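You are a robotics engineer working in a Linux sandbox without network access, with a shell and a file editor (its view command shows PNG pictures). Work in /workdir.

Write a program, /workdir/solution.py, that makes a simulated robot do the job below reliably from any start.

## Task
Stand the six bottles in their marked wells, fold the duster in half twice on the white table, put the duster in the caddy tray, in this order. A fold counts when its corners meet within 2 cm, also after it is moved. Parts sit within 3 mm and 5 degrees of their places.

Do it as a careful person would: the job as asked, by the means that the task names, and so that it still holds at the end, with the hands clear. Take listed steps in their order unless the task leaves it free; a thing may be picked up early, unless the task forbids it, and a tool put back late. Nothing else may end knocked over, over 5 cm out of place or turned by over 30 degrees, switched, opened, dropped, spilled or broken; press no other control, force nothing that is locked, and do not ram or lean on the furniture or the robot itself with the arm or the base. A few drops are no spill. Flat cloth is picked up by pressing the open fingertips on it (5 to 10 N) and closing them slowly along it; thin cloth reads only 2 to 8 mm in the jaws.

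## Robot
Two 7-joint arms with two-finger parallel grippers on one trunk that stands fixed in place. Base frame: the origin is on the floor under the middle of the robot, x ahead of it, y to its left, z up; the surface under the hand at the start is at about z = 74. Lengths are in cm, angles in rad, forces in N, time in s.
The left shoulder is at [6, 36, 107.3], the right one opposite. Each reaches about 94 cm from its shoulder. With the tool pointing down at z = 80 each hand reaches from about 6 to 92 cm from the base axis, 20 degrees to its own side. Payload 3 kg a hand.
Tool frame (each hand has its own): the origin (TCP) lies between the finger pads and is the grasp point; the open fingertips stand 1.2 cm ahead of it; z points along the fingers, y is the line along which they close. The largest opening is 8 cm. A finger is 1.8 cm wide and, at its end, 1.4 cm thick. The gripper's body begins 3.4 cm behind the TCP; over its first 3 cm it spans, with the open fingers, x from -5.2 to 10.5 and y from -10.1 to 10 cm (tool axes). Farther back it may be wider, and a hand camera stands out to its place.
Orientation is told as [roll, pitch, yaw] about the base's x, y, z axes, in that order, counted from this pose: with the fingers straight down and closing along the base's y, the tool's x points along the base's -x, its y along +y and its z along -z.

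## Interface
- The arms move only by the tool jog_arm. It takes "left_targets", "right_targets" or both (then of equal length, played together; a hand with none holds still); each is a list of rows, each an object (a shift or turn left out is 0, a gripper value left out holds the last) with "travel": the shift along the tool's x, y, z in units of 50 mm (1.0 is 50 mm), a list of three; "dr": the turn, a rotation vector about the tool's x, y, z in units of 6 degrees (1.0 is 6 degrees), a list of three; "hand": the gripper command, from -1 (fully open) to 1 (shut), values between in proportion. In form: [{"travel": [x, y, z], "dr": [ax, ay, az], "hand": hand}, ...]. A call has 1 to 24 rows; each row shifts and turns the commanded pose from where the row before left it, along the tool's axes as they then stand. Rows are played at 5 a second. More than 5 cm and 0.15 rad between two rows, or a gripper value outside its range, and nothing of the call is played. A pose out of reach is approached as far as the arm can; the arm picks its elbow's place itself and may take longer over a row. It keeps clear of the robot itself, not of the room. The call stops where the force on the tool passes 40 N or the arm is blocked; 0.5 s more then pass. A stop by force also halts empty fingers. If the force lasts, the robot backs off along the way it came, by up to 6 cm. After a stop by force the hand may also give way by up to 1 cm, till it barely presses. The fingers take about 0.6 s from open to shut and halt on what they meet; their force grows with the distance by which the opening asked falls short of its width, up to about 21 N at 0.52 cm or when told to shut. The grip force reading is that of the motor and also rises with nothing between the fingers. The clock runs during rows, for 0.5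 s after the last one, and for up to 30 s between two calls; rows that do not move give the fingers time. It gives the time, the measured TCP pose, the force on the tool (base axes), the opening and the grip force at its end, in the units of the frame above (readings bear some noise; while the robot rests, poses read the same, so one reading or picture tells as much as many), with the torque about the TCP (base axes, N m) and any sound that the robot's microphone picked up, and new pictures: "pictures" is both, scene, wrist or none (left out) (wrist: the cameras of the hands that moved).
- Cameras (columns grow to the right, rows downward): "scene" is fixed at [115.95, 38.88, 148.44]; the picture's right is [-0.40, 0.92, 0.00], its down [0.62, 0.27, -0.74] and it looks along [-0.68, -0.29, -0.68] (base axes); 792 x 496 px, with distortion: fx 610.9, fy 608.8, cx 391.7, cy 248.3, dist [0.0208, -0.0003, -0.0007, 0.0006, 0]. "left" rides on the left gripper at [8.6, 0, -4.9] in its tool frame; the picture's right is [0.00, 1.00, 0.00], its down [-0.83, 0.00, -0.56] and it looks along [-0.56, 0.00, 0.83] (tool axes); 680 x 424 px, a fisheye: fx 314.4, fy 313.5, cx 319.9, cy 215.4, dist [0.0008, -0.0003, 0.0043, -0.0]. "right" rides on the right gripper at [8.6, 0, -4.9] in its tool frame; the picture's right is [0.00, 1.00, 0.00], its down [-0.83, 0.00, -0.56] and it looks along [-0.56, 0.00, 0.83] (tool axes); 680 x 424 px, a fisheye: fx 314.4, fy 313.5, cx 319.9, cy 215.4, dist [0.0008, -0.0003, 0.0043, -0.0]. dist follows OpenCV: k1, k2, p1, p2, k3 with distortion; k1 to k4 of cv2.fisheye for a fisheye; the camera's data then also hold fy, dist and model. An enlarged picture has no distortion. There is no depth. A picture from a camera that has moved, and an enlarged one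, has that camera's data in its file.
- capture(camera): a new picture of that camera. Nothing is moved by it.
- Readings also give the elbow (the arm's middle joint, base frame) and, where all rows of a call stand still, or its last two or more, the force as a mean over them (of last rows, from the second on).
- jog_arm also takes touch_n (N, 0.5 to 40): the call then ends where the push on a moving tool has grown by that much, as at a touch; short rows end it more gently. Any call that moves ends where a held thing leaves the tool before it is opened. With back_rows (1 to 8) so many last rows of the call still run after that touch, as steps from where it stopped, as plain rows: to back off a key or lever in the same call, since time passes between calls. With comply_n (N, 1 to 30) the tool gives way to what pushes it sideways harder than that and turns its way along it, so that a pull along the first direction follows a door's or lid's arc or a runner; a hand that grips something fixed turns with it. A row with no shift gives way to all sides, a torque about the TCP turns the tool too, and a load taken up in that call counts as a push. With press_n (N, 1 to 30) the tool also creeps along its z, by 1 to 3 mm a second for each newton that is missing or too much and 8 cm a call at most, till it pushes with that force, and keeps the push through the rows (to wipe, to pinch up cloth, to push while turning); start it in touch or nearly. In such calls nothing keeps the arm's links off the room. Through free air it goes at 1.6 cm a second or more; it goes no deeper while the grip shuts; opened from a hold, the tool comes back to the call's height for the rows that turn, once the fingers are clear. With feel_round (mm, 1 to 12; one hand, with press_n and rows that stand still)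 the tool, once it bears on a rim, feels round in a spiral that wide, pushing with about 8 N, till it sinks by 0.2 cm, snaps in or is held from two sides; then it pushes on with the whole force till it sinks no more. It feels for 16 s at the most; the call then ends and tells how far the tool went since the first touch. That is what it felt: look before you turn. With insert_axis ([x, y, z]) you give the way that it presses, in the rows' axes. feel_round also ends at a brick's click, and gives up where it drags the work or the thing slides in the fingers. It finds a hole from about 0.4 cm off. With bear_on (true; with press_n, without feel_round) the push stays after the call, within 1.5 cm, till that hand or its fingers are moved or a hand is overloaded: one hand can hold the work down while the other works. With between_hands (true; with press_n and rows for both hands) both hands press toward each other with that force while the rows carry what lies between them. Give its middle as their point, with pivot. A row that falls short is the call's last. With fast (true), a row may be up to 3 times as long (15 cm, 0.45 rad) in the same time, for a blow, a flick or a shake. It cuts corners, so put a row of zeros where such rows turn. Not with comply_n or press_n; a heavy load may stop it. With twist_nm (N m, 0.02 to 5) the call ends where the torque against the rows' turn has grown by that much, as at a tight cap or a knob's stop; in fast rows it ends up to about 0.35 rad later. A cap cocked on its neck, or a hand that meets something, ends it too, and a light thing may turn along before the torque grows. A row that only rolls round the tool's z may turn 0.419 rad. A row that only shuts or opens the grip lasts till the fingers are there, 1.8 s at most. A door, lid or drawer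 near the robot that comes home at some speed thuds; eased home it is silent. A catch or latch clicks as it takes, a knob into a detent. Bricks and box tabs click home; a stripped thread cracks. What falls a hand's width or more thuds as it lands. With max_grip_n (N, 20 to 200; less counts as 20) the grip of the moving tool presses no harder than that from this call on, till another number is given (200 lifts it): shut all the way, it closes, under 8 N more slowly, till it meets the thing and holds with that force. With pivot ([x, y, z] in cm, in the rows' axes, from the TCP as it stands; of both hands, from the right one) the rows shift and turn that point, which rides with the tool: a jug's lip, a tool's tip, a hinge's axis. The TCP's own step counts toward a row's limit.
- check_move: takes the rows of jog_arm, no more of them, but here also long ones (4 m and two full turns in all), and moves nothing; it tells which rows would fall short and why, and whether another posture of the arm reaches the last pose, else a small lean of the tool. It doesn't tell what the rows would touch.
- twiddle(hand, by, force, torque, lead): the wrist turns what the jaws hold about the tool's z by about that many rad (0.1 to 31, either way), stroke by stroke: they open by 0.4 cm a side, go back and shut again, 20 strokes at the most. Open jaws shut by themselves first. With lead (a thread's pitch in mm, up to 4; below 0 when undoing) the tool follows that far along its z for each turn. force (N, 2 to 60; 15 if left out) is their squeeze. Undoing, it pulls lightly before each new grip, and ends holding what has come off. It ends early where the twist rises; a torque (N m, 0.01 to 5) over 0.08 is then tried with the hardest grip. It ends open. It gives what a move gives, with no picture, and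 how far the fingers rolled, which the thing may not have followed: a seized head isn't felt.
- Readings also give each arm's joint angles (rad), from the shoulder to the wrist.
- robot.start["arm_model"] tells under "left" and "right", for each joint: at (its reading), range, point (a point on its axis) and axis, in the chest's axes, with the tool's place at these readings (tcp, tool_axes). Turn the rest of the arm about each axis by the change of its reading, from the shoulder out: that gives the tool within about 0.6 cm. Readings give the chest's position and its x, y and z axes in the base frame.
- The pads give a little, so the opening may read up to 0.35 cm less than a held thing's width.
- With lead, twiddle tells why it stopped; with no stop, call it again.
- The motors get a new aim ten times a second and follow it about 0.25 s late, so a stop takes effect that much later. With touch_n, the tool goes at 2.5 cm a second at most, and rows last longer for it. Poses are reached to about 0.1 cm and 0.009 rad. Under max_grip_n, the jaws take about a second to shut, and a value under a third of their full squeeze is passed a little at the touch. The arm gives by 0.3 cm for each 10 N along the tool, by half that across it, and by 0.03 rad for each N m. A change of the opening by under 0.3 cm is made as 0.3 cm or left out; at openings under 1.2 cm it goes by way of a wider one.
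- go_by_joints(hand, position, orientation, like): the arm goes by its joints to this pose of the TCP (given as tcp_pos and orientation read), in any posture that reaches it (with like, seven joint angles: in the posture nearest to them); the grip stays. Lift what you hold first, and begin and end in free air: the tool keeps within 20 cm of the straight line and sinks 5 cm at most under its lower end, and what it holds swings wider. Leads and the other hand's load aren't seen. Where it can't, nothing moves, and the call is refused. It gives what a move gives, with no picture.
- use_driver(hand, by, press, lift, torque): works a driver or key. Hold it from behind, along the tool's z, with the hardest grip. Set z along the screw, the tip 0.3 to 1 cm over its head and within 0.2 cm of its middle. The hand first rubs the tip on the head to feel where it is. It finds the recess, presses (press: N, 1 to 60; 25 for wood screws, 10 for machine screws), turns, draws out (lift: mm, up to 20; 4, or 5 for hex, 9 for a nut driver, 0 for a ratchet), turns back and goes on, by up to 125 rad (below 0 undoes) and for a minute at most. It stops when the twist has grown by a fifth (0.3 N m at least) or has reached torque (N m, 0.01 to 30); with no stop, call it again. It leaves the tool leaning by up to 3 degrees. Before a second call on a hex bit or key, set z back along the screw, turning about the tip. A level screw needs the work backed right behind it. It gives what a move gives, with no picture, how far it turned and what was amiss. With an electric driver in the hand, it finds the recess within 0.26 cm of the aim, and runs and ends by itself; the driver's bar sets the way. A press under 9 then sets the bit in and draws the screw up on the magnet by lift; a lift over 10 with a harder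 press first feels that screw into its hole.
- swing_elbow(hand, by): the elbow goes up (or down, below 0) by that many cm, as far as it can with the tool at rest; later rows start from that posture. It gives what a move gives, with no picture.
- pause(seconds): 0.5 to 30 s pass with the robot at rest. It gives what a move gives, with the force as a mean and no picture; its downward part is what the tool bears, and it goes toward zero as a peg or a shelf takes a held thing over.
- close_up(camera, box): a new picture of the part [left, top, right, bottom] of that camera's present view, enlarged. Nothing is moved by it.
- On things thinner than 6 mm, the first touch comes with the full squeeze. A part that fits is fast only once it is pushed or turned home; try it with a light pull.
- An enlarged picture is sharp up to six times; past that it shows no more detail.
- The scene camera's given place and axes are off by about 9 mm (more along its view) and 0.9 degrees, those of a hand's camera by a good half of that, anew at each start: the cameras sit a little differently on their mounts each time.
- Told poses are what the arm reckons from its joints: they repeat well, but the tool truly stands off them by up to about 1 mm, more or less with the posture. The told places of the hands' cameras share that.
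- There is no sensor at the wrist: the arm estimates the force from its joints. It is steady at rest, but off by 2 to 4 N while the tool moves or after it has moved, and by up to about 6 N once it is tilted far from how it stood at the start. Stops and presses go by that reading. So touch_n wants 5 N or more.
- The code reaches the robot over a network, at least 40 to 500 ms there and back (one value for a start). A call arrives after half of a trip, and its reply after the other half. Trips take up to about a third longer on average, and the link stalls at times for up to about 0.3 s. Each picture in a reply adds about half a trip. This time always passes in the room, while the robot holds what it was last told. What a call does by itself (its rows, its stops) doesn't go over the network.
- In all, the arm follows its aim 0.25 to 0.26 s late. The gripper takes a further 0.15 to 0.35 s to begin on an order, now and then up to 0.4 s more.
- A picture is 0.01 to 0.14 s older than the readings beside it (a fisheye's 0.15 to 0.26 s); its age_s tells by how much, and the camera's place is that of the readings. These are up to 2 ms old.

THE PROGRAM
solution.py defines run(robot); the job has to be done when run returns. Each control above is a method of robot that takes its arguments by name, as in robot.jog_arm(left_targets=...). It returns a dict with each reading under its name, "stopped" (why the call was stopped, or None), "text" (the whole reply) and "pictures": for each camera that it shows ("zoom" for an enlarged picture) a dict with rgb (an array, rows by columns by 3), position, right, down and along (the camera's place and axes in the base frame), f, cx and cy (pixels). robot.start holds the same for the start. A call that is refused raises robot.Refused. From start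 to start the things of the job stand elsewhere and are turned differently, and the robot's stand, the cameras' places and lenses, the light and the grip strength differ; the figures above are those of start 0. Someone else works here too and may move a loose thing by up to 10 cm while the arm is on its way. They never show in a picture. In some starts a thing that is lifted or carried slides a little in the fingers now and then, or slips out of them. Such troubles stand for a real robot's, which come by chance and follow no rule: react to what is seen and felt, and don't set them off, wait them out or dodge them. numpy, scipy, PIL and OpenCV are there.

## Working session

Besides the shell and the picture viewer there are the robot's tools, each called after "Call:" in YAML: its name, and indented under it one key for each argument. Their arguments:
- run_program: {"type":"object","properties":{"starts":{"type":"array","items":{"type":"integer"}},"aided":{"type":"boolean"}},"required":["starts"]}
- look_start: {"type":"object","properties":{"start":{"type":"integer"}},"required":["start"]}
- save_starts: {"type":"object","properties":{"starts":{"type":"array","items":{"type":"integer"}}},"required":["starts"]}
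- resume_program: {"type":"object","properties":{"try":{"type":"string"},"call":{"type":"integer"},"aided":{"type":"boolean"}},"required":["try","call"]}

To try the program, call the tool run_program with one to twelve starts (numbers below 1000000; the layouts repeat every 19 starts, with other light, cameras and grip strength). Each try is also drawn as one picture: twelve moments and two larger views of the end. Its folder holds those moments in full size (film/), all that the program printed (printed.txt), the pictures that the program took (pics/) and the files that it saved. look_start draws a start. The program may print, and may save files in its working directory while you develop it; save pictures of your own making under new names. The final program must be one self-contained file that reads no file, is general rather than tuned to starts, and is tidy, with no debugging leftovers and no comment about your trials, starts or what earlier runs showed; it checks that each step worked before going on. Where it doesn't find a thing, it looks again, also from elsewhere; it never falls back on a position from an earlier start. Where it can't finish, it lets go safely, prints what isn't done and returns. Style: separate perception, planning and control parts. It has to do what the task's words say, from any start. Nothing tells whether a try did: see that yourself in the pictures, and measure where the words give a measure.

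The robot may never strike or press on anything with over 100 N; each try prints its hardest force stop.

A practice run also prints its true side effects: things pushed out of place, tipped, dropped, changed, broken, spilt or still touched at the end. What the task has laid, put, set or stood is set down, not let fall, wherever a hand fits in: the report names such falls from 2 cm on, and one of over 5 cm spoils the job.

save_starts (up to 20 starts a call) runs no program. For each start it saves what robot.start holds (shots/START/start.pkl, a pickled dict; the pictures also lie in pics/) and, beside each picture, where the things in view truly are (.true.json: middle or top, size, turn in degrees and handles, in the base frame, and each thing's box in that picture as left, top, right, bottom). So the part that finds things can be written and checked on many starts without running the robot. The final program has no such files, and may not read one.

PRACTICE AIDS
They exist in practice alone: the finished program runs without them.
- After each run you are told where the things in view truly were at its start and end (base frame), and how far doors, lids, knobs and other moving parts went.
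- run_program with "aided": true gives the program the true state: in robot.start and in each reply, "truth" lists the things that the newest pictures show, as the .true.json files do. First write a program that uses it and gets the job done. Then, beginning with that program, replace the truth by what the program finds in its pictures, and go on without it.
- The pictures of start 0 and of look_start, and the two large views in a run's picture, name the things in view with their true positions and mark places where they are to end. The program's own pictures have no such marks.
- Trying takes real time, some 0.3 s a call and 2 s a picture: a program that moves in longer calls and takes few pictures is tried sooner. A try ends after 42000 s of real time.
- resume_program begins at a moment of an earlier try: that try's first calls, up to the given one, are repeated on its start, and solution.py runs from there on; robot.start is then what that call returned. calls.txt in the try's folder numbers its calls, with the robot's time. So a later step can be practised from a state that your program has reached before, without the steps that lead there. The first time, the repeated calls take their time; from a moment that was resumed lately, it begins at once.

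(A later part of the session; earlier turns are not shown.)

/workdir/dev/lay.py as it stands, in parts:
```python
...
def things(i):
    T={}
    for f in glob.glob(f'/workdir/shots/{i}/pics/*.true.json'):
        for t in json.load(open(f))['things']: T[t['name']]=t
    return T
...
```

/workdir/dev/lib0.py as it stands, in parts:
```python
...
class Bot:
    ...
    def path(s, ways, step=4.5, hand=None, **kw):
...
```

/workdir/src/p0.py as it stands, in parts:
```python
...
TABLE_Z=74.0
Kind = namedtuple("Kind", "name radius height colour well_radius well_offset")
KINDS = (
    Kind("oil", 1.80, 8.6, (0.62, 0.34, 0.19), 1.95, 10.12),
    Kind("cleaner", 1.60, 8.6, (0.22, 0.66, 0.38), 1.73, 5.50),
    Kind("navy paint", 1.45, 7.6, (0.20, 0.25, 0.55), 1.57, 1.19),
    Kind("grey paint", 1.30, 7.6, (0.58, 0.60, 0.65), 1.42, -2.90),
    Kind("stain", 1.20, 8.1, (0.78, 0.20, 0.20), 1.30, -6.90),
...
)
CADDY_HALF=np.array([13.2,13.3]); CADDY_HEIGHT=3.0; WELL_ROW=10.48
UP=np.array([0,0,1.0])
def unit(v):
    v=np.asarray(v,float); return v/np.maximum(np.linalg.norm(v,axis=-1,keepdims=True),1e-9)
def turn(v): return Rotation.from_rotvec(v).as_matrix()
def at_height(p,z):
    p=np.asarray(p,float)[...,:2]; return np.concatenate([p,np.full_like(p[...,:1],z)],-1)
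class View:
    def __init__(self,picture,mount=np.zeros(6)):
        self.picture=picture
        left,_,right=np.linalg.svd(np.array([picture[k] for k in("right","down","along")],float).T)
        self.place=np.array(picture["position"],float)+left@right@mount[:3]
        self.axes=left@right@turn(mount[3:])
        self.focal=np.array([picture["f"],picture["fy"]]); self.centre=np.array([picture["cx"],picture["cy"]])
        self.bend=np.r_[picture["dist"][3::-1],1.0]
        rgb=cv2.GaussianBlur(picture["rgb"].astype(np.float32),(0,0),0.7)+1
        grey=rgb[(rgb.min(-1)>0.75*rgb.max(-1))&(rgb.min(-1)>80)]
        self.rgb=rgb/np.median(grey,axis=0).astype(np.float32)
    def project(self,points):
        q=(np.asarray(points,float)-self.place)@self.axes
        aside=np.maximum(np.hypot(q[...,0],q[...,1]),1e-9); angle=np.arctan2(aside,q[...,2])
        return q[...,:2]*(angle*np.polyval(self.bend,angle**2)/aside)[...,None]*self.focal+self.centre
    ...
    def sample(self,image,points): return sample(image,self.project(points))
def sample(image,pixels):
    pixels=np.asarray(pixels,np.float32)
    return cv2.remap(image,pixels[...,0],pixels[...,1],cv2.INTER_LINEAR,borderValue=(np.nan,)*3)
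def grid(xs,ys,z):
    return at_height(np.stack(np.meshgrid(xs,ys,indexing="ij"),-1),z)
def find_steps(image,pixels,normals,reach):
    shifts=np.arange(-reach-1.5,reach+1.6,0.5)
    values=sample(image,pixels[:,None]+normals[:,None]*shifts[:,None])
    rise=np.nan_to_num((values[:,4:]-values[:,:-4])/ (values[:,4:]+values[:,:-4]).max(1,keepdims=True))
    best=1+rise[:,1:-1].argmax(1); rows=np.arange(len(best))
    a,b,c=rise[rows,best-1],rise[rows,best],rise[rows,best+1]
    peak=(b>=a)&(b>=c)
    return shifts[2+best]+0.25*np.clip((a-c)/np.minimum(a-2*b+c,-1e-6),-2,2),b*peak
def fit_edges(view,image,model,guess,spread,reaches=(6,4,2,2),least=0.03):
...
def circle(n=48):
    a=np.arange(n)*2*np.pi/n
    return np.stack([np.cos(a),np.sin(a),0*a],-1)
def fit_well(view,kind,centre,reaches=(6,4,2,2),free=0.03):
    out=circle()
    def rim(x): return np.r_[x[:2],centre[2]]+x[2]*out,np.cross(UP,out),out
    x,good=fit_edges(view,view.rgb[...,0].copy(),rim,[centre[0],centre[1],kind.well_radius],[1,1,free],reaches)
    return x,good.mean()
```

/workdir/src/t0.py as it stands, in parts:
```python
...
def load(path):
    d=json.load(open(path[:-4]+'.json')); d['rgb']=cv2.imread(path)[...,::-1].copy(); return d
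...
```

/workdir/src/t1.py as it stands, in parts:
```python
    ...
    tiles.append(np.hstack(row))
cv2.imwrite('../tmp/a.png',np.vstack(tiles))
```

View /workdir/tmp/a.png

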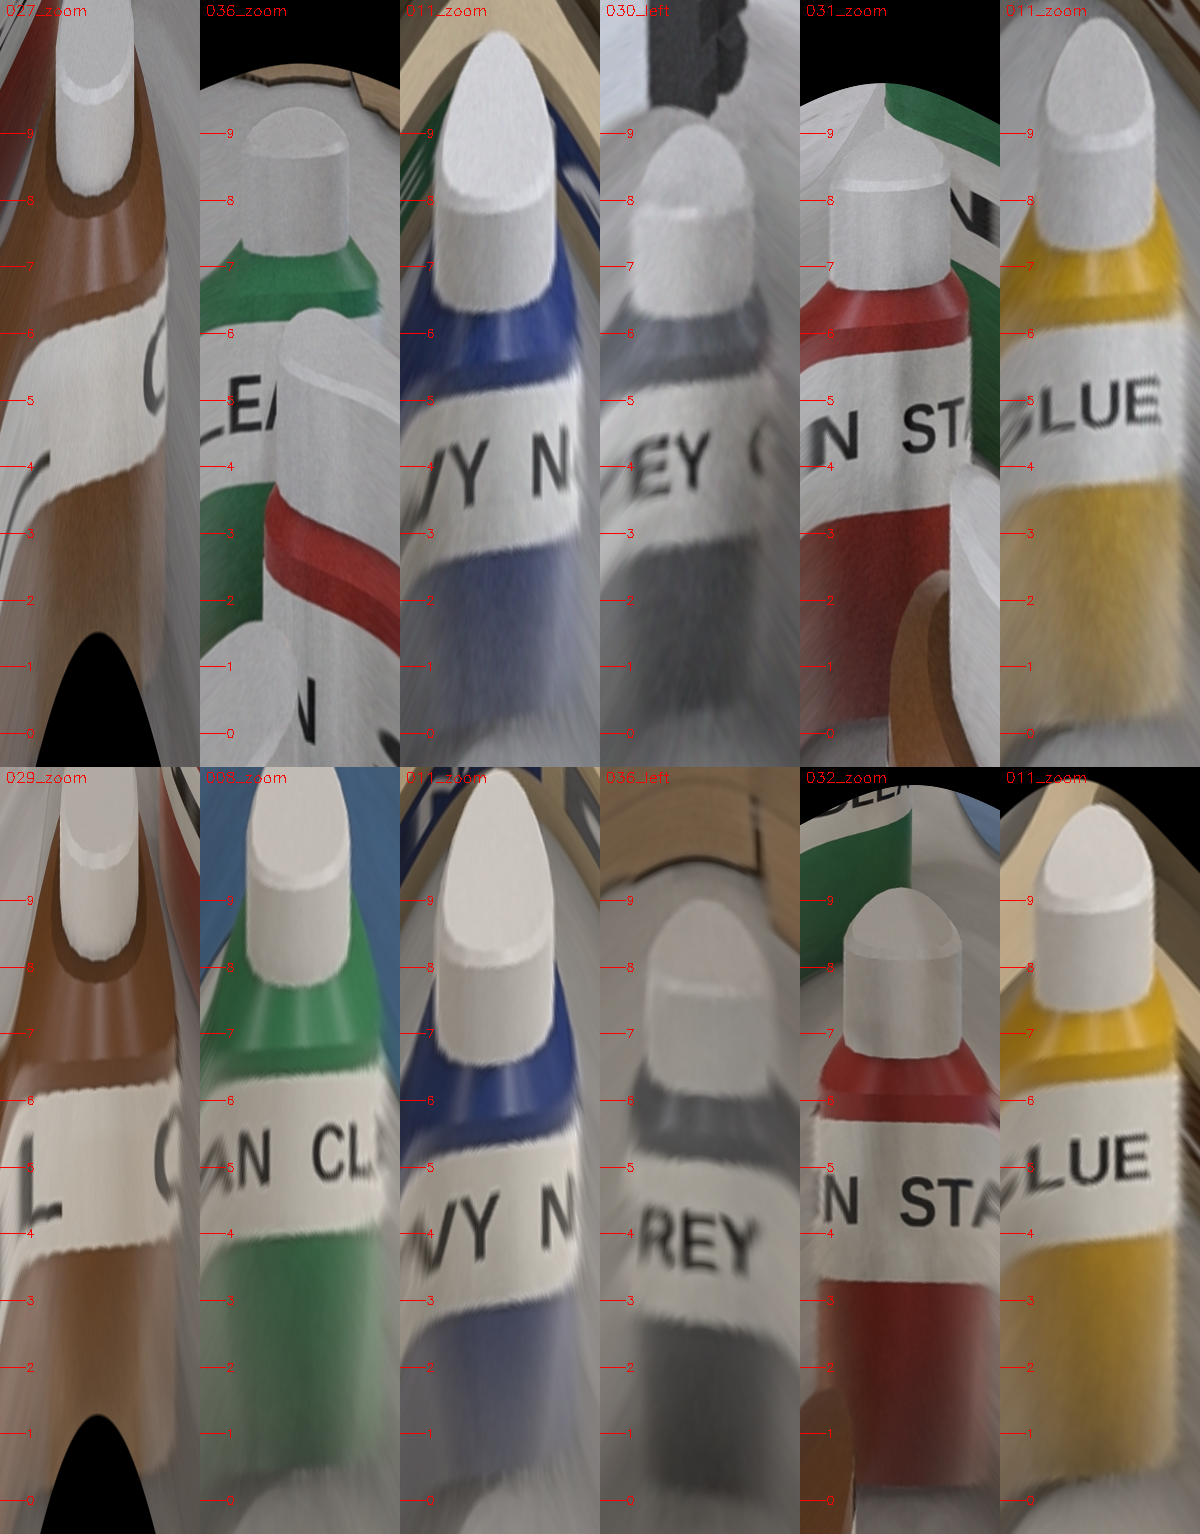

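```bash
cd /workdir/src; cat > t2.py <<'E'
from p0 import *
from t0 import load
import glob,sys,json
sys.path.append('../dev'); from lay import things
NAMES=['wood oil bottle','door cleaner bottle','navy paint bottle','grey paint bottle','cherry stain bottle','wood glue bottle']
def rings(view,k,x):
    top=np.r_[x[:2],74+k.height]; d=unit(at_height(view.place-top,0)); s=np.cross(UP,d)
    a=np.linspace(-1.15,1.15,17)[:,None]; out=np.cos(a)*d+np.sin(a)*s; tan=np.cross(UP,out)
    P=[top-x[2]*UP+k.radius*out, top-x[3]*UP+k.radius*out, top-x[4]*UP+x[5]*out]
    B=[UP+0*out,-UP+0*out,UP-out]
    return np.vstack(P),np.vstack([tan]*3),np.vstack(B)
for run,st in (('030_start7',7),('030_start11',11)):
    mount=np.load(f'../tmp/mount_{run}.npy'); T=things(st)
    vs=[View(load(f),mount) for f in sorted(glob.glob(f'../runs/{run}/pics/*left.png'))[1:]]
    for k,n in zip(KINDS,NAMES):
        x=np.r_[T[n]['centre'][:2],4.8,2.4,1.5,0.72*k.radius]; x0=x.copy()
        for reach in (4,3,2,2):
            obs=[]
            for v in vs:
                if np.linalg.norm(v.place-np.r_[x[:2],80])>36 or np.linalg.norm(v.place[:2]-x[:2])<6: continue
                P,A,B=rings(v,k,x); px=v.project(P)
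                nn=unit(v.project(P+0.01*A)-px)[:,::-1]*[1,-1]; nn*=np.sign(((v.project(P+0.01*B)-px)*nn).sum(-1))[:,None]
                sh,s=find_steps(v.rgb.min(-1),px,nn,reach); g=s>0.06
                obs.append((v,g,px+nn*sh[:,None],nn))
            r=least_squares(lambda x:np.concatenate([(((v.project(rings(v,k,x)[0])-q)*nn).sum(-1))[g] for v,g,q,nn in obs]),x,loss='cauchy',f_scale=0.4); x=r.x
        print(st,k.name,len(obs),np.round(x[:2]-x0[:2],2),np.round(x[2:],2),round(np.median(abs(r.fun)),2))
E
python t2.py
```

```text
7 oil 9 [-0.01  0.11] [4.86 2.4  1.61 1.2 ] 0.16
7 cleaner 6 [-0.03  0.05] [4.84 2.4  1.61 1.19] 0.09
7 navy paint 5 [0.04 0.07] [4.85 2.4  1.61 1.21] 0.09
7 grey paint 8 [0.01 0.13] [4.83 2.41 1.62 1.09] 0.11
7 stain 8 [-0.02  0.08] [4.82 2.39 1.63 0.97] 0.13
7 glue 8 [0.   0.07] [4.84 2.4  1.63 0.84] 0.17
11 oil 8 [ 0.01 -0.02] [4.9  2.46 1.62 1.22] 0.27
11 cleaner 4 [ 0.02 -0.09] [4.92 2.48 1.71 1.17] 0.16
11 navy paint 5 [ 0.03 -0.07] [4.9  2.43 1.67 1.2 ] 0.15
11 grey paint 1 [ 0.07 -0.1 ] [5.02 2.58 1.74 1.12] 0.09
11 stain 8 [ 0.02 -0.08] [4.87 2.44 1.69 0.96] 0.25
11 glue 6 [ 0.05 -0.05] [4.88 2.44 1.66 0.84] 0.13
```

```bash
cd /workdir/src; python - <<'E'
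s=open('p0.py').read()
a=s.index('Kind = named'); b=s.index('CADDY_HALF')
s=s[:a]+'''Kind = namedtuple("Kind", "name radius height hue well_offset")
KINDS = (
    Kind("oil", 1.80, 8.6, 24, 10.2),
    Kind("cleaner", 1.60, 8.6, 142, 5.6),
    Kind("navy paint", 1.45, 7.6, 228, 1.3),
    Kind("grey paint", 1.30, 7.6, None, -2.8),
    Kind("stain", 1.20, 8.1, 0, -6.8),
    Kind("glue", 1.05, 8.6, 44, -10.7),
)
WELL_PLAY=0.06
'''+s[b:].replace('WELL_ROW=10.48','WELL_ROW=10.5').replace('kind.well_radius','kind.radius+WELL_PLAY')
s+='''
def wells_of(pose,z):
    local=np.array([[k.well_offset,WELL_ROW,0] for k in KINDS])
    return local@turn(pose[2]*UP).T+[pose[0],pose[1],z]
def find_caddy(view,rim_z,cell=0.25):
    red,blue=view.rgb[...,0],view.rgb[...,2]
    wood=np.clip(((red-blue)/(red+blue)-0.05)/0.1,0,1)*np.minimum(red,1.3)
    span=np.arange(-45,45,cell); middle=np.array([45,10,0])
    top=np.nan_to_num(view.sample(wood,grid(span,span,rim_z)+middle))
    xs,ys=np.arange(-15,15.01,cell),np.arange(-3,CADDY_HALF[1]-WELL_ROW+2.5,cell)
    x,y,_=grid(xs,ys,0).transpose(2,0,1)
    pattern=((abs(x)<CADDY_HALF[0])&(y<CADDY_HALF[1]-WELL_ROW)).astype(np.float32)
    for k in KINDS: pattern[np.hypot(x-k.well_offset,y)<k.radius+WELL_PLAY]=0.3
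    best=(-1,None); half=45/cell
    for degrees in range(0,360,3):
        turned=cv2.warpAffine(top,cv2.getRotationMatrix2D((half,half),-degrees,1),top.shape)
        _,score,_,(col,row)=cv2.minMaxLoc(cv2.matchTemplate(turned,pattern,cv2.TM_CCOEFF_NORMED))
        if score>best[0]:
            yaw=math.radians(degrees)
            centre=middle+turn(yaw*UP)@[span[row]-xs[0],span[col]-ys[0]-WELL_ROW,0]
            best=(score,[centre[0],centre[1],yaw])
    out=circle(32)
    def rims(x):
        wells=wells_of(x,rim_z)
        return (np.vstack([w+(k.radius+WELL_PLAY)*out for w,k in zip(wells,KINDS)]),np.tile(np.cross(UP,out),(6,1)),np.tile(out,(6,1)))
    pose,good=fit_edges(view,red.copy(),rims,best[1],[1,1,0.1],(7,4,2,2))
    return best[0],pose,good.reshape(6,-1).mean(1)
'''
open('p0.py','w').write(s)
E
cat > t3.py <<'E'
from p0 import *
from t0 import load
import glob,time
for f in sorted(glob.glob('../runs/030_start*/pics/*left.png'))+[f'../shots/{i}/pics/'+n for i in range(12) for n in __import__('os').listdir(f'../shots/{i}/pics') if n.endswith('left.png')]:
    t=time.time(); s,p,g=find_caddy(View(load(f)),77); print(f[-30:],round(s,2),np.round(p,2),np.round(g,1),round(time.time()-t,2))
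E
python t3.py
```

```text
/030_start11/pics/000_left.png 1.0 [ 6.855e+01 -2.047e+01  2.000e-02] [0.  0.  0.  0.  0.  0.1] 0.35
/030_start11/pics/004_left.png 1.0 [ 7.085e+01 -2.750e+01 -4.000e-02] [0.  0.4 0.2 0.  0.  0. ] 0.36
/030_start11/pics/006_left.png 1.0 [ 71.72 -25.85   0.16] [0.  0.  0.  0.  0.  0.4] 0.35
/030_start11/pics/010_left.png 1.0 [ 67.26 -28.02  -0.08] [0.  0.1 0.  0.  0.2 0.2] 0.37
/030_start11/pics/014_left.png 1.0 [ 6.948e+01 -2.208e+01 -6.000e-02] [0.1 0.  0.  0.  0.1 0. ] 0.35
/030_start11/pics/017_left.png 1.0 [36. 15.  0.] [0. 0. 0. 0. 0. 0.] 0.37
/030_start11/pics/020_left.png 1.0 [ 68.22 -10.89  -0.  ] [0.  0.  0.  0.  0.  0.2] 0.4
/030_start11/pics/022_left.png 1.0 [54.72 12.06  0.  ] [0.  0.  0.1 0.  0.  0. ] 0.38
/030_start11/pics/025_left.png 1.0 [ 6.961e+01 -9.450e+00 -1.000e-02] [0.1 0.  0.  0.  0.  0.1] 0.35
/030_start11/pics/027_left.png 1.0 [ 6.806e+01 -2.735e+01 -3.000e-02] [0.2 0.  0.1 0.2 0.2 0. ] 0.33
/030_start11/pics/031_left.png 1.0 [6.132e+01 1.616e+01 2.000e-02] [0.2 0.1 0.1 0.  0.  0. ] 0.34
/030_start11/pics/036_left.png 1.0 [94.08  0.98  0.91] [0.  0.  0.2 0.  0.  0. ] 0.34
s/030_start7/pics/000_left.png 1.0 [ 6.775e+01 -6.100e+00  2.000e-02] [0.  0.  0.  0.  0.1 0. ] 0.31
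s/030_start7/pics/003_left.png 1.0 [ 6.810e+01 -2.323e+01 -2.000e-02] [0.  0.1 0.3 0.  0.  0. ] 0.33
s/030_start7/pics/006_left.png 1.0 [ 73.35 -24.29   0.28] [0.2 0.2 0.2 0.2 0.4 0.1] 0.35
s/030_start7/pics/010_left.png 1.0 [ 6.839e+01 -1.442e+01 -2.000e-02] [0.  0.  0.  0.2 0.2 0.2] 0.33
s/030_start7/pics/013_left.png 1.0 [75.78 -7.9   0.61] [0.2 0.  0.  0.  0.1 0.1] 0.3
s/030_start7/pics/016_left.png 1.0 [ 4.043e+01  2.218e+01 -3.000e-02] [0. 0. 0. 0. 0. 0.] 0.33
s/030_start7/pics/018_left.png 1.0 [ 6.806e+01 -1.401e+01  3.000e-02] [0. 0. 0. 0. 0. 0.] 0.33
s/030_start7/pics/021_left.png 1.0 [6.396e+01 1.372e+01 6.000e-02] [0.1 0.  0.  0.  0.1 0.1] 0.32
s/030_start7/pics/024_left.png 1.0 [65. 26.  0.] [0. 0. 0. 0. 0. 0.] 0.35
s/030_start7/pics/026_left.png 1.0 [ 6.777e+01 -1.266e+01 -4.000e-02] [0.2 0.  0.  0.  0.  0.1] 0.33
s/030_start7/pics/030_left.png 1.0 [ 6.986e+01 -1.117e+01 -1.000e-02] [0.2 0.  0.1 0.1 0.  0. ] 0.33
s/030_start7/pics/034_left.png 1.0 [ 6.799e+01 -8.650e+00 -5.000e-02] [0.2 0.  0.  0.  0.  0. ] 0.33
../shots/0/pics/000_left.png 1.0 [ 68.73 -20.91  -0.07] [0.3 0.2 0.2 0.2 0.2 0.2] 0.35
../shots/1/pics/000_left.png 1.0 [ 70.06 -20.4    0.12] [0.3 0.2 0.2 0.2 0.2 0.3] 0.35
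../shots/2/pics/000_left.png 1.0 [ 6.819e+01 -2.776e+01  3.000e-02] [0.1 0.  0.  0.  0.  0.2] 0.35
../shots/3/pics/000_left.png 1.0 [67.57 -2.52  0.08] [0.3 0.  0.  0.  0.  0.1] 0.36
../shots/4/pics/000_left.png 1.0 [ 7.026e+01 -6.120e+00  4.000e-02] [0.2 0.  0.  0.  0.  0. ] 0.35
../shots/5/pics/000_left.png 1.0 [ 6.833e+01  6.200e+00 -2.000e-02] [0.1 0.1 0.  0.  0.  0.2] 0.4
../shots/6/pics/000_left.png 1.0 [68.22 -8.38 -0.  ] [0.  0.2 0.  0.  0.  0.2] 0.36
../shots/7/pics/000_left.png 1.0 [ 6.775e+01 -6.100e+00  2.000e-02] [0.  0.  0.  0.  0.1 0. ] 0.33
../shots/8/pics/000_left.png 1.0 [ 6.927e+01 -1.320e+00 -2.000e-02] [0.  0.  0.  0.  0.  0.2] 0.37
../shots/9/pics/000_left.png 1.0 [ 6.775e+01 -1.445e+01  1.000e-02] [0.2 0.  0.  0.  0.  0. ] 0.38
../shots/10/pics/000_left.png 1.0 [ 7.312e+01 -1.510e+01  6.000e-02] [0.2 0.  0.  0.  0.  0. ] 0.38
../shots/11/pics/000_left.png 1.0 [ 6.855e+01 -2.047e+01  2.000e-02] [0.  0.  0.  0.  0.  0.1] 0.43
```

```bash
cd /workdir/src; python - <<'E'
s=open('p0.py').read()
s=s.replace("""        _,score,_,(col,row)=cv2.minMaxLoc(cv2.matchTemplate(turned,pattern,cv2.TM_CCOEFF_NORMED))
""","""        contrast=cv2.matchTemplate(turned,pattern,cv2.TM_CCOEFF)/(pattern.var()*pattern.size)
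        likeness=cv2.matchTemplate(turned,pattern,cv2.TM_CCOEFF_NORMED)
        _,score,_,(col,row)=cv2.minMaxLoc(likeness*(contrast>0.3))
""")
open('p0.py','w').write(s)
E
sed -i 's/np.round(p,2)/np.round(p,2).tolist()/' t3.py; python t3.py
```

```text
/030_start11/pics/000_left.png 0.8 [39.81, -6.41, 4.7] [0.2 0.1 0.1 0.1 0.2 0.3] 0.57
/030_start11/pics/004_left.png 0.84 [39.84, -6.31, 0.01] [0.8 0.9 1.  0.9 0.8 0.8] 0.55
/030_start11/pics/006_left.png 0.79 [40.2, -6.24, 1.54] [0.  0.5 0.2 0.2 0.2 0.3] 0.5
/030_start11/pics/010_left.png 0.84 [39.21, -5.17, 3.19] [0.5 0.2 0.2 0.2 0.3 0.6] 0.49
/030_start11/pics/014_left.png 0.9 [39.81, -6.47, 0.0] [0.1 0.3 0.8 1.  0.4 0.2] 0.49
/030_start11/pics/017_left.png 0.88 [39.24, -6.5, -0.0] [0.2 0.2 0.7 1.  0.4 0.1] 0.48
/030_start11/pics/020_left.png 0.89 [39.35, -7.05, 0.0] [0.2 0.2 0.7 0.9 0.3 0.2] 0.55
/030_start11/pics/022_left.png 0.92 [39.75, -7.07, 0.0] [0.3 0.7 1.  1.  0.6 0.3] 0.51
/030_start11/pics/025_left.png 0.5 [43.62, -6.96, 4.75] [0.2 0.1 0.2 0.2 0.3 0.3] 0.52
/030_start11/pics/027_left.png 0.61 [39.56, -1.99, 4.68] [0.  0.1 0.1 0.2 0.2 0.1] 0.5
/030_start11/pics/031_left.png 0.46 [39.4, -2.82, 4.71] [0.  0.  0.1 0.  0.2 0.1] 0.49
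/030_start11/pics/036_left.png 0.0 [15.0, -42.5, 0.0] [0. 0. 0. 0. 0. 0.] 0.51
s/030_start7/pics/000_left.png 0.81 [39.64, -2.18, 4.7] [0.2 0.1 0.  0.  0.2 0.2] 0.49
s/030_start7/pics/003_left.png 0.89 [39.34, -1.44, 0.01] [1.  1.  1.  1.  0.9 0.8] 0.5
s/030_start7/pics/006_left.png 0.78 [38.13, -1.71, 1.55] [0.  0.4 0.2 0.2 0.2 0.3] 0.49
s/030_start7/pics/010_left.png 0.83 [38.66, -0.81, 3.21] [0.4 0.2 0.2 0.2 0.4 0.6] 0.5
s/030_start7/pics/013_left.png 0.74 [39.14, -1.94, 3.17] [0.2 0.2 0.2 0.1 0.2 0.3] 0.51
s/030_start7/pics/016_left.png 0.87 [39.37, -1.56, -0.0] [1.  1.  1.  1.  1.  0.8] 0.52
s/030_start7/pics/018_left.png 0.0 [15.0, -42.5, 0.0] [0. 0. 0. 0. 0. 0.] 0.52
s/030_start7/pics/021_left.png 0.89 [39.63, -1.85, 0.0] [1.  1.  1.  1.  0.7 0.5] 0.54
s/030_start7/pics/024_left.png 0.5 [59.81, -1.48, 1.56] [0.5 0.  0.  0.  0.  0. ] 0.52
s/030_start7/pics/026_left.png 0.69 [39.4, -0.99, 4.7] [0.1 0.1 0.  0.  0.  0.2] 0.5
s/030_start7/pics/030_left.png 0.57 [39.57, -1.06, 4.72] [0.  0.  0.  0.1 0.  0.2] 0.51
s/030_start7/pics/034_left.png 0.47 [68.16, 42.55, 0.11] [0.3 0.2 0.4 0.  0.  0.1] 0.55
../shots/0/pics/000_left.png 0.81 [40.02, 3.24, 4.7] [0.1 0.1 0.1 0.  0.2 0.3] 0.54
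../shots/1/pics/000_left.png 0.83 [40.09, 3.87, 4.7] [0.4 0.1 0.1 0.  0.1 0.3] 0.5
../shots/2/pics/000_left.png 0.8 [39.83, -6.76, 4.69] [0.2 0.2 0.1 0.  0.2 0.3] 0.46
../shots/3/pics/000_left.png 0.85 [39.7, 8.6, 3.11] [0.2 0.2 0.3 0.3 0.4 0.5] 0.45
../shots/4/pics/000_left.png 0.78 [40.06, 9.48, 4.72] [0.1 0.1 0.1 0.1 0.  0.3] 0.51
../shots/5/pics/000_left.png 0.78 [42.15, 11.58, 1.26] [0.2 0.1 0.  0.  0.  0.1] 0.5
../shots/6/pics/000_left.png 0.81 [39.34, 3.21, 4.74] [0.2 0.  0.  0.  0.  0.3] 0.51
../shots/7/pics/000_left.png 0.81 [39.64, -2.18, 4.7] [0.2 0.1 0.  0.  0.2 0.2] 0.52
../shots/8/pics/000_left.png 0.79 [39.99, 4.49, 4.73] [0.2 0.1 0.  0.  0.1 0.3] 0.54
../shots/9/pics/000_left.png 0.82 [39.52, 4.25, 4.7] [0.2 0.1 0.  0.  0.1 0.2] 0.5
../shots/10/pics/000_left.png 0.83 [39.85, 3.09, 4.72] [0.4 0.  0.  0.1 0.2 0. ] 0.51
../shots/11/pics/000_left.png 0.8 [39.81, -6.41, 4.7] [0.2 0.1 0.1 0.1 0.2 0.3] 0.51
```

```bash
cd /workdir/src; python - <<'E'
s=open('p0.py').read()
a=s.index('    best=(-1,None)')
s=s[:a]+'''    half=45/cell; scores=[]; poses=[]
    for degrees in range(0,360,3):
        turned=cv2.warpAffine(top,cv2.getRotationMatrix2D((half,half),-degrees,1),top.shape)
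        match=cv2.matchTemplate(turned,pattern-pattern.mean(),cv2.TM_CCORR)
        _,score,_,(col,row)=cv2.minMaxLoc(match)
        yaw=math.radians(degrees)
        centre=middle+turn(yaw*UP)@[span[row]-xs[0],span[col]-ys[0]-WELL_ROW,0]
        scores.append(score); poses.append([centre[0],centre[1],yaw,rim_z])
    out=circle(32)
    def rims(x):
        wells=wells_of(x,x[3])
        return (np.vstack([w+(k.radius+WELL_PLAY)*out for w,k in zip(wells,KINDS)]),np.tile(np.cross(UP,out),(6,1)),np.tile(out,(6,1)))
    peaks=[i for i in np.argsort(scores)[::-1] if scores[i]>=max(scores[i-1],scores[(i+1)%120])][:6]
    fits=[fit_edges(view,red.copy(),rims,poses[i],[1,1,0.1,0.5],(7,4,2,2)) for i in peaks]
    pose,good=max(fits,key=lambda f:f[1].mean())
    return good.mean(),pose,good.reshape(6,-1).mean(1)
'''
s=s.replace("0.75*rgb.max","0.82*rgb.max")
open('p0.py','w').write(s)
E
python t3.py
```

```text
/030_start11/pics/000_left.png 0.26 [40.4, -6.11, 3.11, 77.29] [0.  0.3 0.2 0.4 0.3 0.4] 0.33
/030_start11/pics/004_left.png 1.0 [39.8, -6.66, 0.01, 76.49] [1. 1. 1. 1. 1. 1.] 0.33
/030_start11/pics/006_left.png 0.97 [39.87, -6.8, 0.01, 76.64] [1.  0.8 1.  1.  1.  1. ] 0.35
/030_start11/pics/010_left.png 0.96 [39.84, -6.71, 0.01, 76.49] [0.8 1.  1.  1.  1.  1. ] 0.35
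/030_start11/pics/014_left.png 1.0 [39.78, -6.6, 0.0, 76.54] [1. 1. 1. 1. 1. 1.] 0.32
/030_start11/pics/017_left.png 1.0 [39.56, -6.49, 0.0, 76.45] [1. 1. 1. 1. 1. 1.] 0.35
/030_start11/pics/020_left.png 1.0 [39.33, -6.76, 0.0, 76.48] [1. 1. 1. 1. 1. 1.] 0.33
/030_start11/pics/022_left.png 1.0 [39.33, -6.83, 0.0, 76.38] [1. 1. 1. 1. 1. 1.] 0.36
/030_start11/pics/025_left.png 0.25 [43.57, -6.86, 4.74, 77.0] [0.1 0.2 0.2 0.3 0.3 0.3] 0.33
/030_start11/pics/027_left.png 0.26 [72.33, 60.68, 3.07, 76.79] [0.2 0.3 0.2 0.1 0.6 0.2] 0.33
/030_start11/pics/031_left.png 0.17 [68.8, 53.07, 3.13, 77.09] [0.2 0.2 0.  0.5 0.2 0. ] 0.34
/030_start11/pics/036_left.png 0.1 [94.51, 29.48, 1.39, 77.21] [0.1 0.2 0.1 0.2 0.  0. ] 0.31
s/030_start7/pics/000_left.png 0.31 [39.38, -2.57, 3.15, 77.55] [0.2 0.2 0.3 0.4 0.4 0.4] 0.34
s/030_start7/pics/003_left.png 0.99 [39.35, -1.32, 0.01, 77.22] [1. 1. 1. 1. 1. 1.] 0.32
s/030_start7/pics/006_left.png 0.98 [39.78, -1.15, 0.01, 77.77] [1.  1.  1.  1.  1.  0.9] 0.3
s/030_start7/pics/010_left.png 1.0 [39.56, -1.34, 0.01, 77.16] [1. 1. 1. 1. 1. 1.] 0.33
s/030_start7/pics/013_left.png 0.96 [39.61, -1.48, 0.01, 77.25] [0.9 1.  1.  1.  1.  0.9] 0.33
s/030_start7/pics/016_left.png 1.0 [39.33, -1.55, -0.0, 77.08] [1. 1. 1. 1. 1. 1.] 0.38
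s/030_start7/pics/018_left.png 0.99 [39.52, -1.79, 0.01, 77.14] [1. 1. 1. 1. 1. 1.] 0.36
s/030_start7/pics/021_left.png 1.0 [39.45, -1.73, 0.0, 76.68] [1. 1. 1. 1. 1. 1.] 0.4
s/030_start7/pics/024_left.png 0.22 [43.37, -2.04, 4.74, 77.11] [0.1 0.2 0.2 0.3 0.2 0.3] 0.32
s/030_start7/pics/026_left.png 0.22 [75.51, 59.21, 3.12, 76.84] [0.2 0.1 0.2 0.4 0.2 0.2] 0.33
s/030_start7/pics/030_left.png 0.24 [68.98, 51.6, 3.13, 77.06] [0.2 0.2 0.1 0.6 0.2 0.1] 0.32
s/030_start7/pics/034_left.png 0.19 [69.56, 41.72, 0.16, 76.71] [0.2 0.3 0.  0.2 0.2 0.2] 0.34
../shots/0/pics/000_left.png 0.26 [40.01, 3.1, 3.15, 77.46] [0.  0.1 0.2 0.4 0.3 0.4] 0.33
../shots/1/pics/000_left.png 0.28 [48.5, 4.52, 0.03, 78.03] [0.1 0.  0.3 0.4 0.4 0.4] 0.34
../shots/2/pics/000_left.png 0.17 [39.83, -6.58, 4.69, 77.3] [0.3 0.2 0.1 0.  0.2 0.3] 0.35
../shots/3/pics/000_left.png 0.88 [39.73, 8.68, -0.0, 76.7] [1.  1.  1.  1.  1.  0.3] 0.33
../shots/4/pics/000_left.png 0.22 [51.59, 16.02, 1.38, 76.66] [0.1 0.2 1.  0.1 0.  0. ] 0.32
../shots/5/pics/000_left.png 0.55 [43.81, 13.67, 6.27, 76.95] [0.1 0.6 0.6 0.6 1.  0.5] 0.33
../shots/6/pics/000_left.png 0.45 [44.04, 3.61, 0.01, 77.76] [0.2 0.5 0.5 0.5 0.8 0.2] 0.33
../shots/7/pics/000_left.png 0.31 [39.38, -2.57, 3.15, 77.55] [0.2 0.2 0.3 0.4 0.4 0.4] 0.32
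../shots/8/pics/000_left.png 0.26 [40.61, 4.68, 3.11, 77.17] [0.  0.1 0.2 0.3 0.4 0.6] 0.29
../shots/9/pics/000_left.png 0.15 [48.77, 6.17, 1.27, 77.31] [0.1 0.3 0.2 0.  0.  0.3] 0.29
../shots/10/pics/000_left.png 0.28 [40.36, 3.57, 3.12, 77.4] [0.1 0.2 0.3 0.4 0.2 0.4] 0.31
../shots/11/pics/000_left.png 0.26 [40.4, -6.11, 3.11, 77.29] [0.  0.3 0.2 0.4 0.3 0.4] 0.3
```

```bash
cd /workdir/src; cat >> p0.py <<'E'
LABEL_FOOT,LABEL_TOP,SHOULDER,CAP=4.85,2.4,2.0,1.6
def cap_radius(kind): return min(1.2,kind.radius-0.2)
def ramp(v,a,b): return np.clip((v-a)/(b-a),0,1)
def colour_map(view,kind):
    hue,saturation,_=cv2.split(cv2.cvtColor(view.rgb,cv2.COLOR_RGB2HSV))
    if kind.hue is None: return ramp(saturation,0.3,0.2)
    return ramp(abs((hue-kind.hue+180)%360-180),14,7)*ramp(saturation,0.15,0.35)
def bottle_likeness(view,kind,tops,axis=UP):
    """tops (n,3)"""
    pale=view.rgb.min(-1); image=np.dstack([pale,ramp(pale/view.rgb.max(-1),0.65,0.8),colour_map(view,kind)])
    def band(tops,depth,radius,angles):
        front=view.place-tops; front=unit(front-(front@axis)[:,None]*axis)[:,None]; a=np.array(angles)[:,None]
        return np.nan_to_num(view.sample(image,tops[:,None]-depth*axis+radius*(np.cos(a)*front+np.sin(a)*np.cross(axis,front))))
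    neck=(kind.radius+cap_radius(kind))/2
    score=np.zeros(len(tops))
    for a in range(0,len(tops),30000):
        part=tops[a:a+30000]
        keep=a+np.flatnonzero(band(part,1.9,neck+0.1,[0])[:,0,0]<0.85*band(part,0.8,cap_radius(kind),[0])[:,0,0])
        if not len(keep): continue
        part=tops[keep]; angles=[-0.8,-0.3,0.3,0.8]
        body=band(part,LABEL_FOOT+0.6,kind.radius,[-0.6,-0.2,0.2,0.6])
        label=np.maximum(band(part,LABEL_FOOT-0.45,kind.radius,angles),0)
        label2=band(part,LABEL_TOP+0.45,kind.radius,angles)
        shoulder=band(part,1.9,neck+0.1,angles)
        cap=band(part,1.0,cap_radius(kind),angles); lid=band(part,0,0.5,[0,1.6,3.1,4.7])
        def step(a,b): return (ramp(1-b[...,0]/np.maximum(a[...,0],0.3),0.05,0.3)*a[...,1]*b[...,2]).mean(1)
        score[keep]=(step(label,body)*step(label2,shoulder)*step(cap,shoulder)*step(lid,shoulder))**0.5
    return score
E
cat > t4.py <<'E'
from p0 import *
from t0 import load
import glob,sys,time
sys.path.append('../dev'); from lay import things
NAMES=['wood oil bottle','door cleaner bottle','navy paint bottle','grey paint bottle','cherry stain bottle','wood glue bottle']
for run,st in (('030_start7',7),('030_start11',11)):
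    mount=np.load(f'../tmp/mount_{run}.npy'); T=things(st)
    for f in sorted(glob.glob(f'../runs/{run}/pics/*left.png'))[1:]:
        v=View(load(f),mount); t=time.time(); out=''
        for k,n in zip(KINDS,NAMES):
            tops=grid(np.arange(20,100,0.2),np.arange(-20,35,0.2),74+k.height).reshape(-1,3)
            s=bottle_likeness(v,k,tops); d=np.linalg.norm(tops[:,:2]-T[n]['centre'][:2],axis=1)
            i=np.argmax(s*(d<1)); j=np.argmax(s*(d>1))
            out+=f' | {s[i]:.2f} {d[i] if s[i] else 0:.1f} F{s[j]:.2f}'
        print(st,f[-12:-9],out,round(time.time()-t,1))
E
python t4.py
```

```text
7 003  | 0.60 0.3 F0.04 | 0.83 0.2 F0.06 | 0.00 0.0 F0.12 | 0.94 0.2 F0.93 | 0.95 0.1 F0.06 | 0.61 0.1 F0.23 0.6
7 006  | 0.87 0.3 F0.27 | 0.75 0.2 F0.04 | 0.35 0.2 F0.09 | 1.00 0.0 F0.57 | 0.99 0.1 F0.04 | 1.00 0.1 F0.34 0.7
7 010  | 1.00 0.4 F0.20 | 1.00 0.4 F0.19 | 0.76 0.0 F0.24 | 1.00 0.0 F1.00 | 0.87 0.1 F0.24 | 1.00 0.1 F0.49 0.8
7 013  | 1.00 0.1 F0.26 | 0.35 0.2 F0.07 | 0.06 0.6 F0.21 | 1.00 0.2 F1.00 | 1.00 0.2 F0.19 | 1.00 0.1 F0.25 0.7
7 016  | 1.00 0.4 F0.39 | 0.00 0.0 F0.00 | 0.96 0.2 F0.10 | 1.00 0.4 F0.69 | 0.86 0.4 F0.29 | 0.00 0.0 F0.25 0.6
7 018  | 1.00 0.2 F0.31 | 0.92 0.4 F0.31 | 0.93 0.2 F0.23 | 0.94 0.4 F1.00 | 0.59 0.2 F0.22 | 1.00 0.1 F0.25 0.6
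7 021  | 0.91 0.2 F0.09 | 0.99 0.0 F0.16 | 0.76 0.2 F0.12 | 0.86 0.3 F1.00 | 1.00 0.1 F0.06 | 1.00 0.1 F0.28 0.6
7 024  | 0.84 0.1 F0.07 | 0.89 0.0 F0.12 | 0.00 0.0 F0.51 | 0.81 0.3 F0.32 | 1.00 0.1 F0.06 | 0.26 0.6 F0.13 0.5
7 026  | 0.92 0.1 F0.06 | 0.71 0.4 F0.25 | 0.00 0.0 F0.08 | 1.00 0.2 F0.45 | 1.00 0.1 F0.11 | 1.00 0.1 F0.05 0.5
7 030  | 0.98 0.2 F0.17 | 0.61 0.4 F0.25 | 0.00 0.0 F0.00 | 1.00 0.2 F0.37 | 1.00 0.2 F0.25 | 1.00 0.1 F0.11 0.6
7 034  | 1.00 0.2 F0.26 | 0.50 0.6 F0.31 | 0.00 0.0 F0.06 | 1.00 0.0 F0.34 | 0.92 0.2 F0.18 | 0.00 0.0 F0.06 0.6
11 004  | 0.76 0.1 F0.04 | 1.00 0.0 F0.16 | 0.14 0.0 F0.01 | 1.00 0.2 F1.00 | 0.93 0.1 F0.06 | 0.97 0.0 F0.16 0.6
11 006  | 0.95 0.1 F0.14 | 0.97 0.0 F0.07 | 0.89 0.0 F0.25 | 1.00 0.3 F0.46 | 1.00 0.1 F0.02 | 1.00 0.2 F0.30 0.7
11 010  | 1.00 0.2 F0.23 | 1.00 0.2 F0.30 | 0.64 0.0 F0.20 | 1.00 0.4 F1.00 | 0.32 0.3 F0.06 | 1.00 0.0 F0.44 0.7
11 014  | 0.98 0.2 F0.19 | 0.00 0.0 F0.01 | 0.05 0.4 F0.24 | 0.00 0.0 F1.00 | 1.00 0.1 F0.25 | 1.00 0.0 F0.23 0.6
11 017  | 1.00 0.4 F0.35 | 1.00 0.4 F0.65 | 0.93 0.0 F0.31 | 0.00 0.0 F0.92 | 1.00 0.1 F0.26 | 1.00 0.2 F0.14 0.7
11 020  | 0.71 0.6 F0.40 | 1.00 0.7 F0.80 | 0.97 0.0 F0.24 | 0.00 0.0 F1.00 | 1.00 0.4 F0.26 | 1.00 0.2 F0.18 0.7
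11 022  | 1.00 0.3 F0.25 | 0.99 0.3 F0.10 | 0.92 0.0 F0.27 | 1.00 0.4 F0.99 | 0.99 0.1 F0.06 | 0.98 0.2 F0.16 0.6
11 025  | 0.99 0.3 F0.18 | 0.90 0.2 F0.08 | 0.00 0.0 F0.46 | 0.83 0.4 F0.87 | 0.96 0.1 F0.00 | 0.99 0.0 F0.05 0.5
11 027  | 0.90 0.1 F0.06 | 1.00 0.6 F0.40 | 0.00 0.0 F0.00 | 0.61 0.8 F0.66 | 0.99 0.1 F0.08 | 0.92 0.0 F0.09 0.6
11 031  | 0.99 0.1 F0.18 | 0.00 0.0 F0.00 | 0.00 0.0 F0.01 | 0.00 0.0 F0.68 | 1.00 0.3 F0.25 | 1.00 0.0 F0.09 0.6
11 036  | 0.00 0.0 F0.06 | 0.00 0.0 F0.00 | 0.00 0.0 F0.00 | 1.00 0.2 F0.51 | 0.00 0.0 F0.01 | 0.00 0.0 F0.01 0.5
```

```bash
cd /workdir/src; cat > t5.py <<'E'
from p0 import *
from t0 import load
import glob,sys,time
tiles=[]
for run,y0 in (('030_start7',-5),('030_start11',-10)):
    mount=np.load(f'../tmp/mount_{run}.npy')
    fs=sorted(glob.glob(f'../runs/{run}/pics/*left.png'))
    for f in [fs[i] for i in (1,2,3,7,9)]:
        v=View(load(f),mount); ys=np.arange(25,32,0.025)
        im=np.nan_to_num(v.sample(v.rgb,grid(np.arange(54,80,0.05),ys+y0,74)))
        t=np.clip(im*170,0,255).astype(np.uint8)[...,::-1].copy()
        for y in range(25,32): c=int((y-25)/0.025); cv2.line(t,(c,0),(c,20),(0,0,255)); cv2.putText(t,str(y),(c+2,32),0,0.4,(0,0,255))
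        cv2.putText(t,str(np.round(v.place-[0,y0,0])),(5,500),0,0.5,(0,0,255)); tiles.append(t)
cv2.imwrite('../tmp/a.png',np.vstack([np.hstack(tiles[:5]),np.hstack(tiles[5:])]))
E
python t5.py
```

```text
(no output)
```

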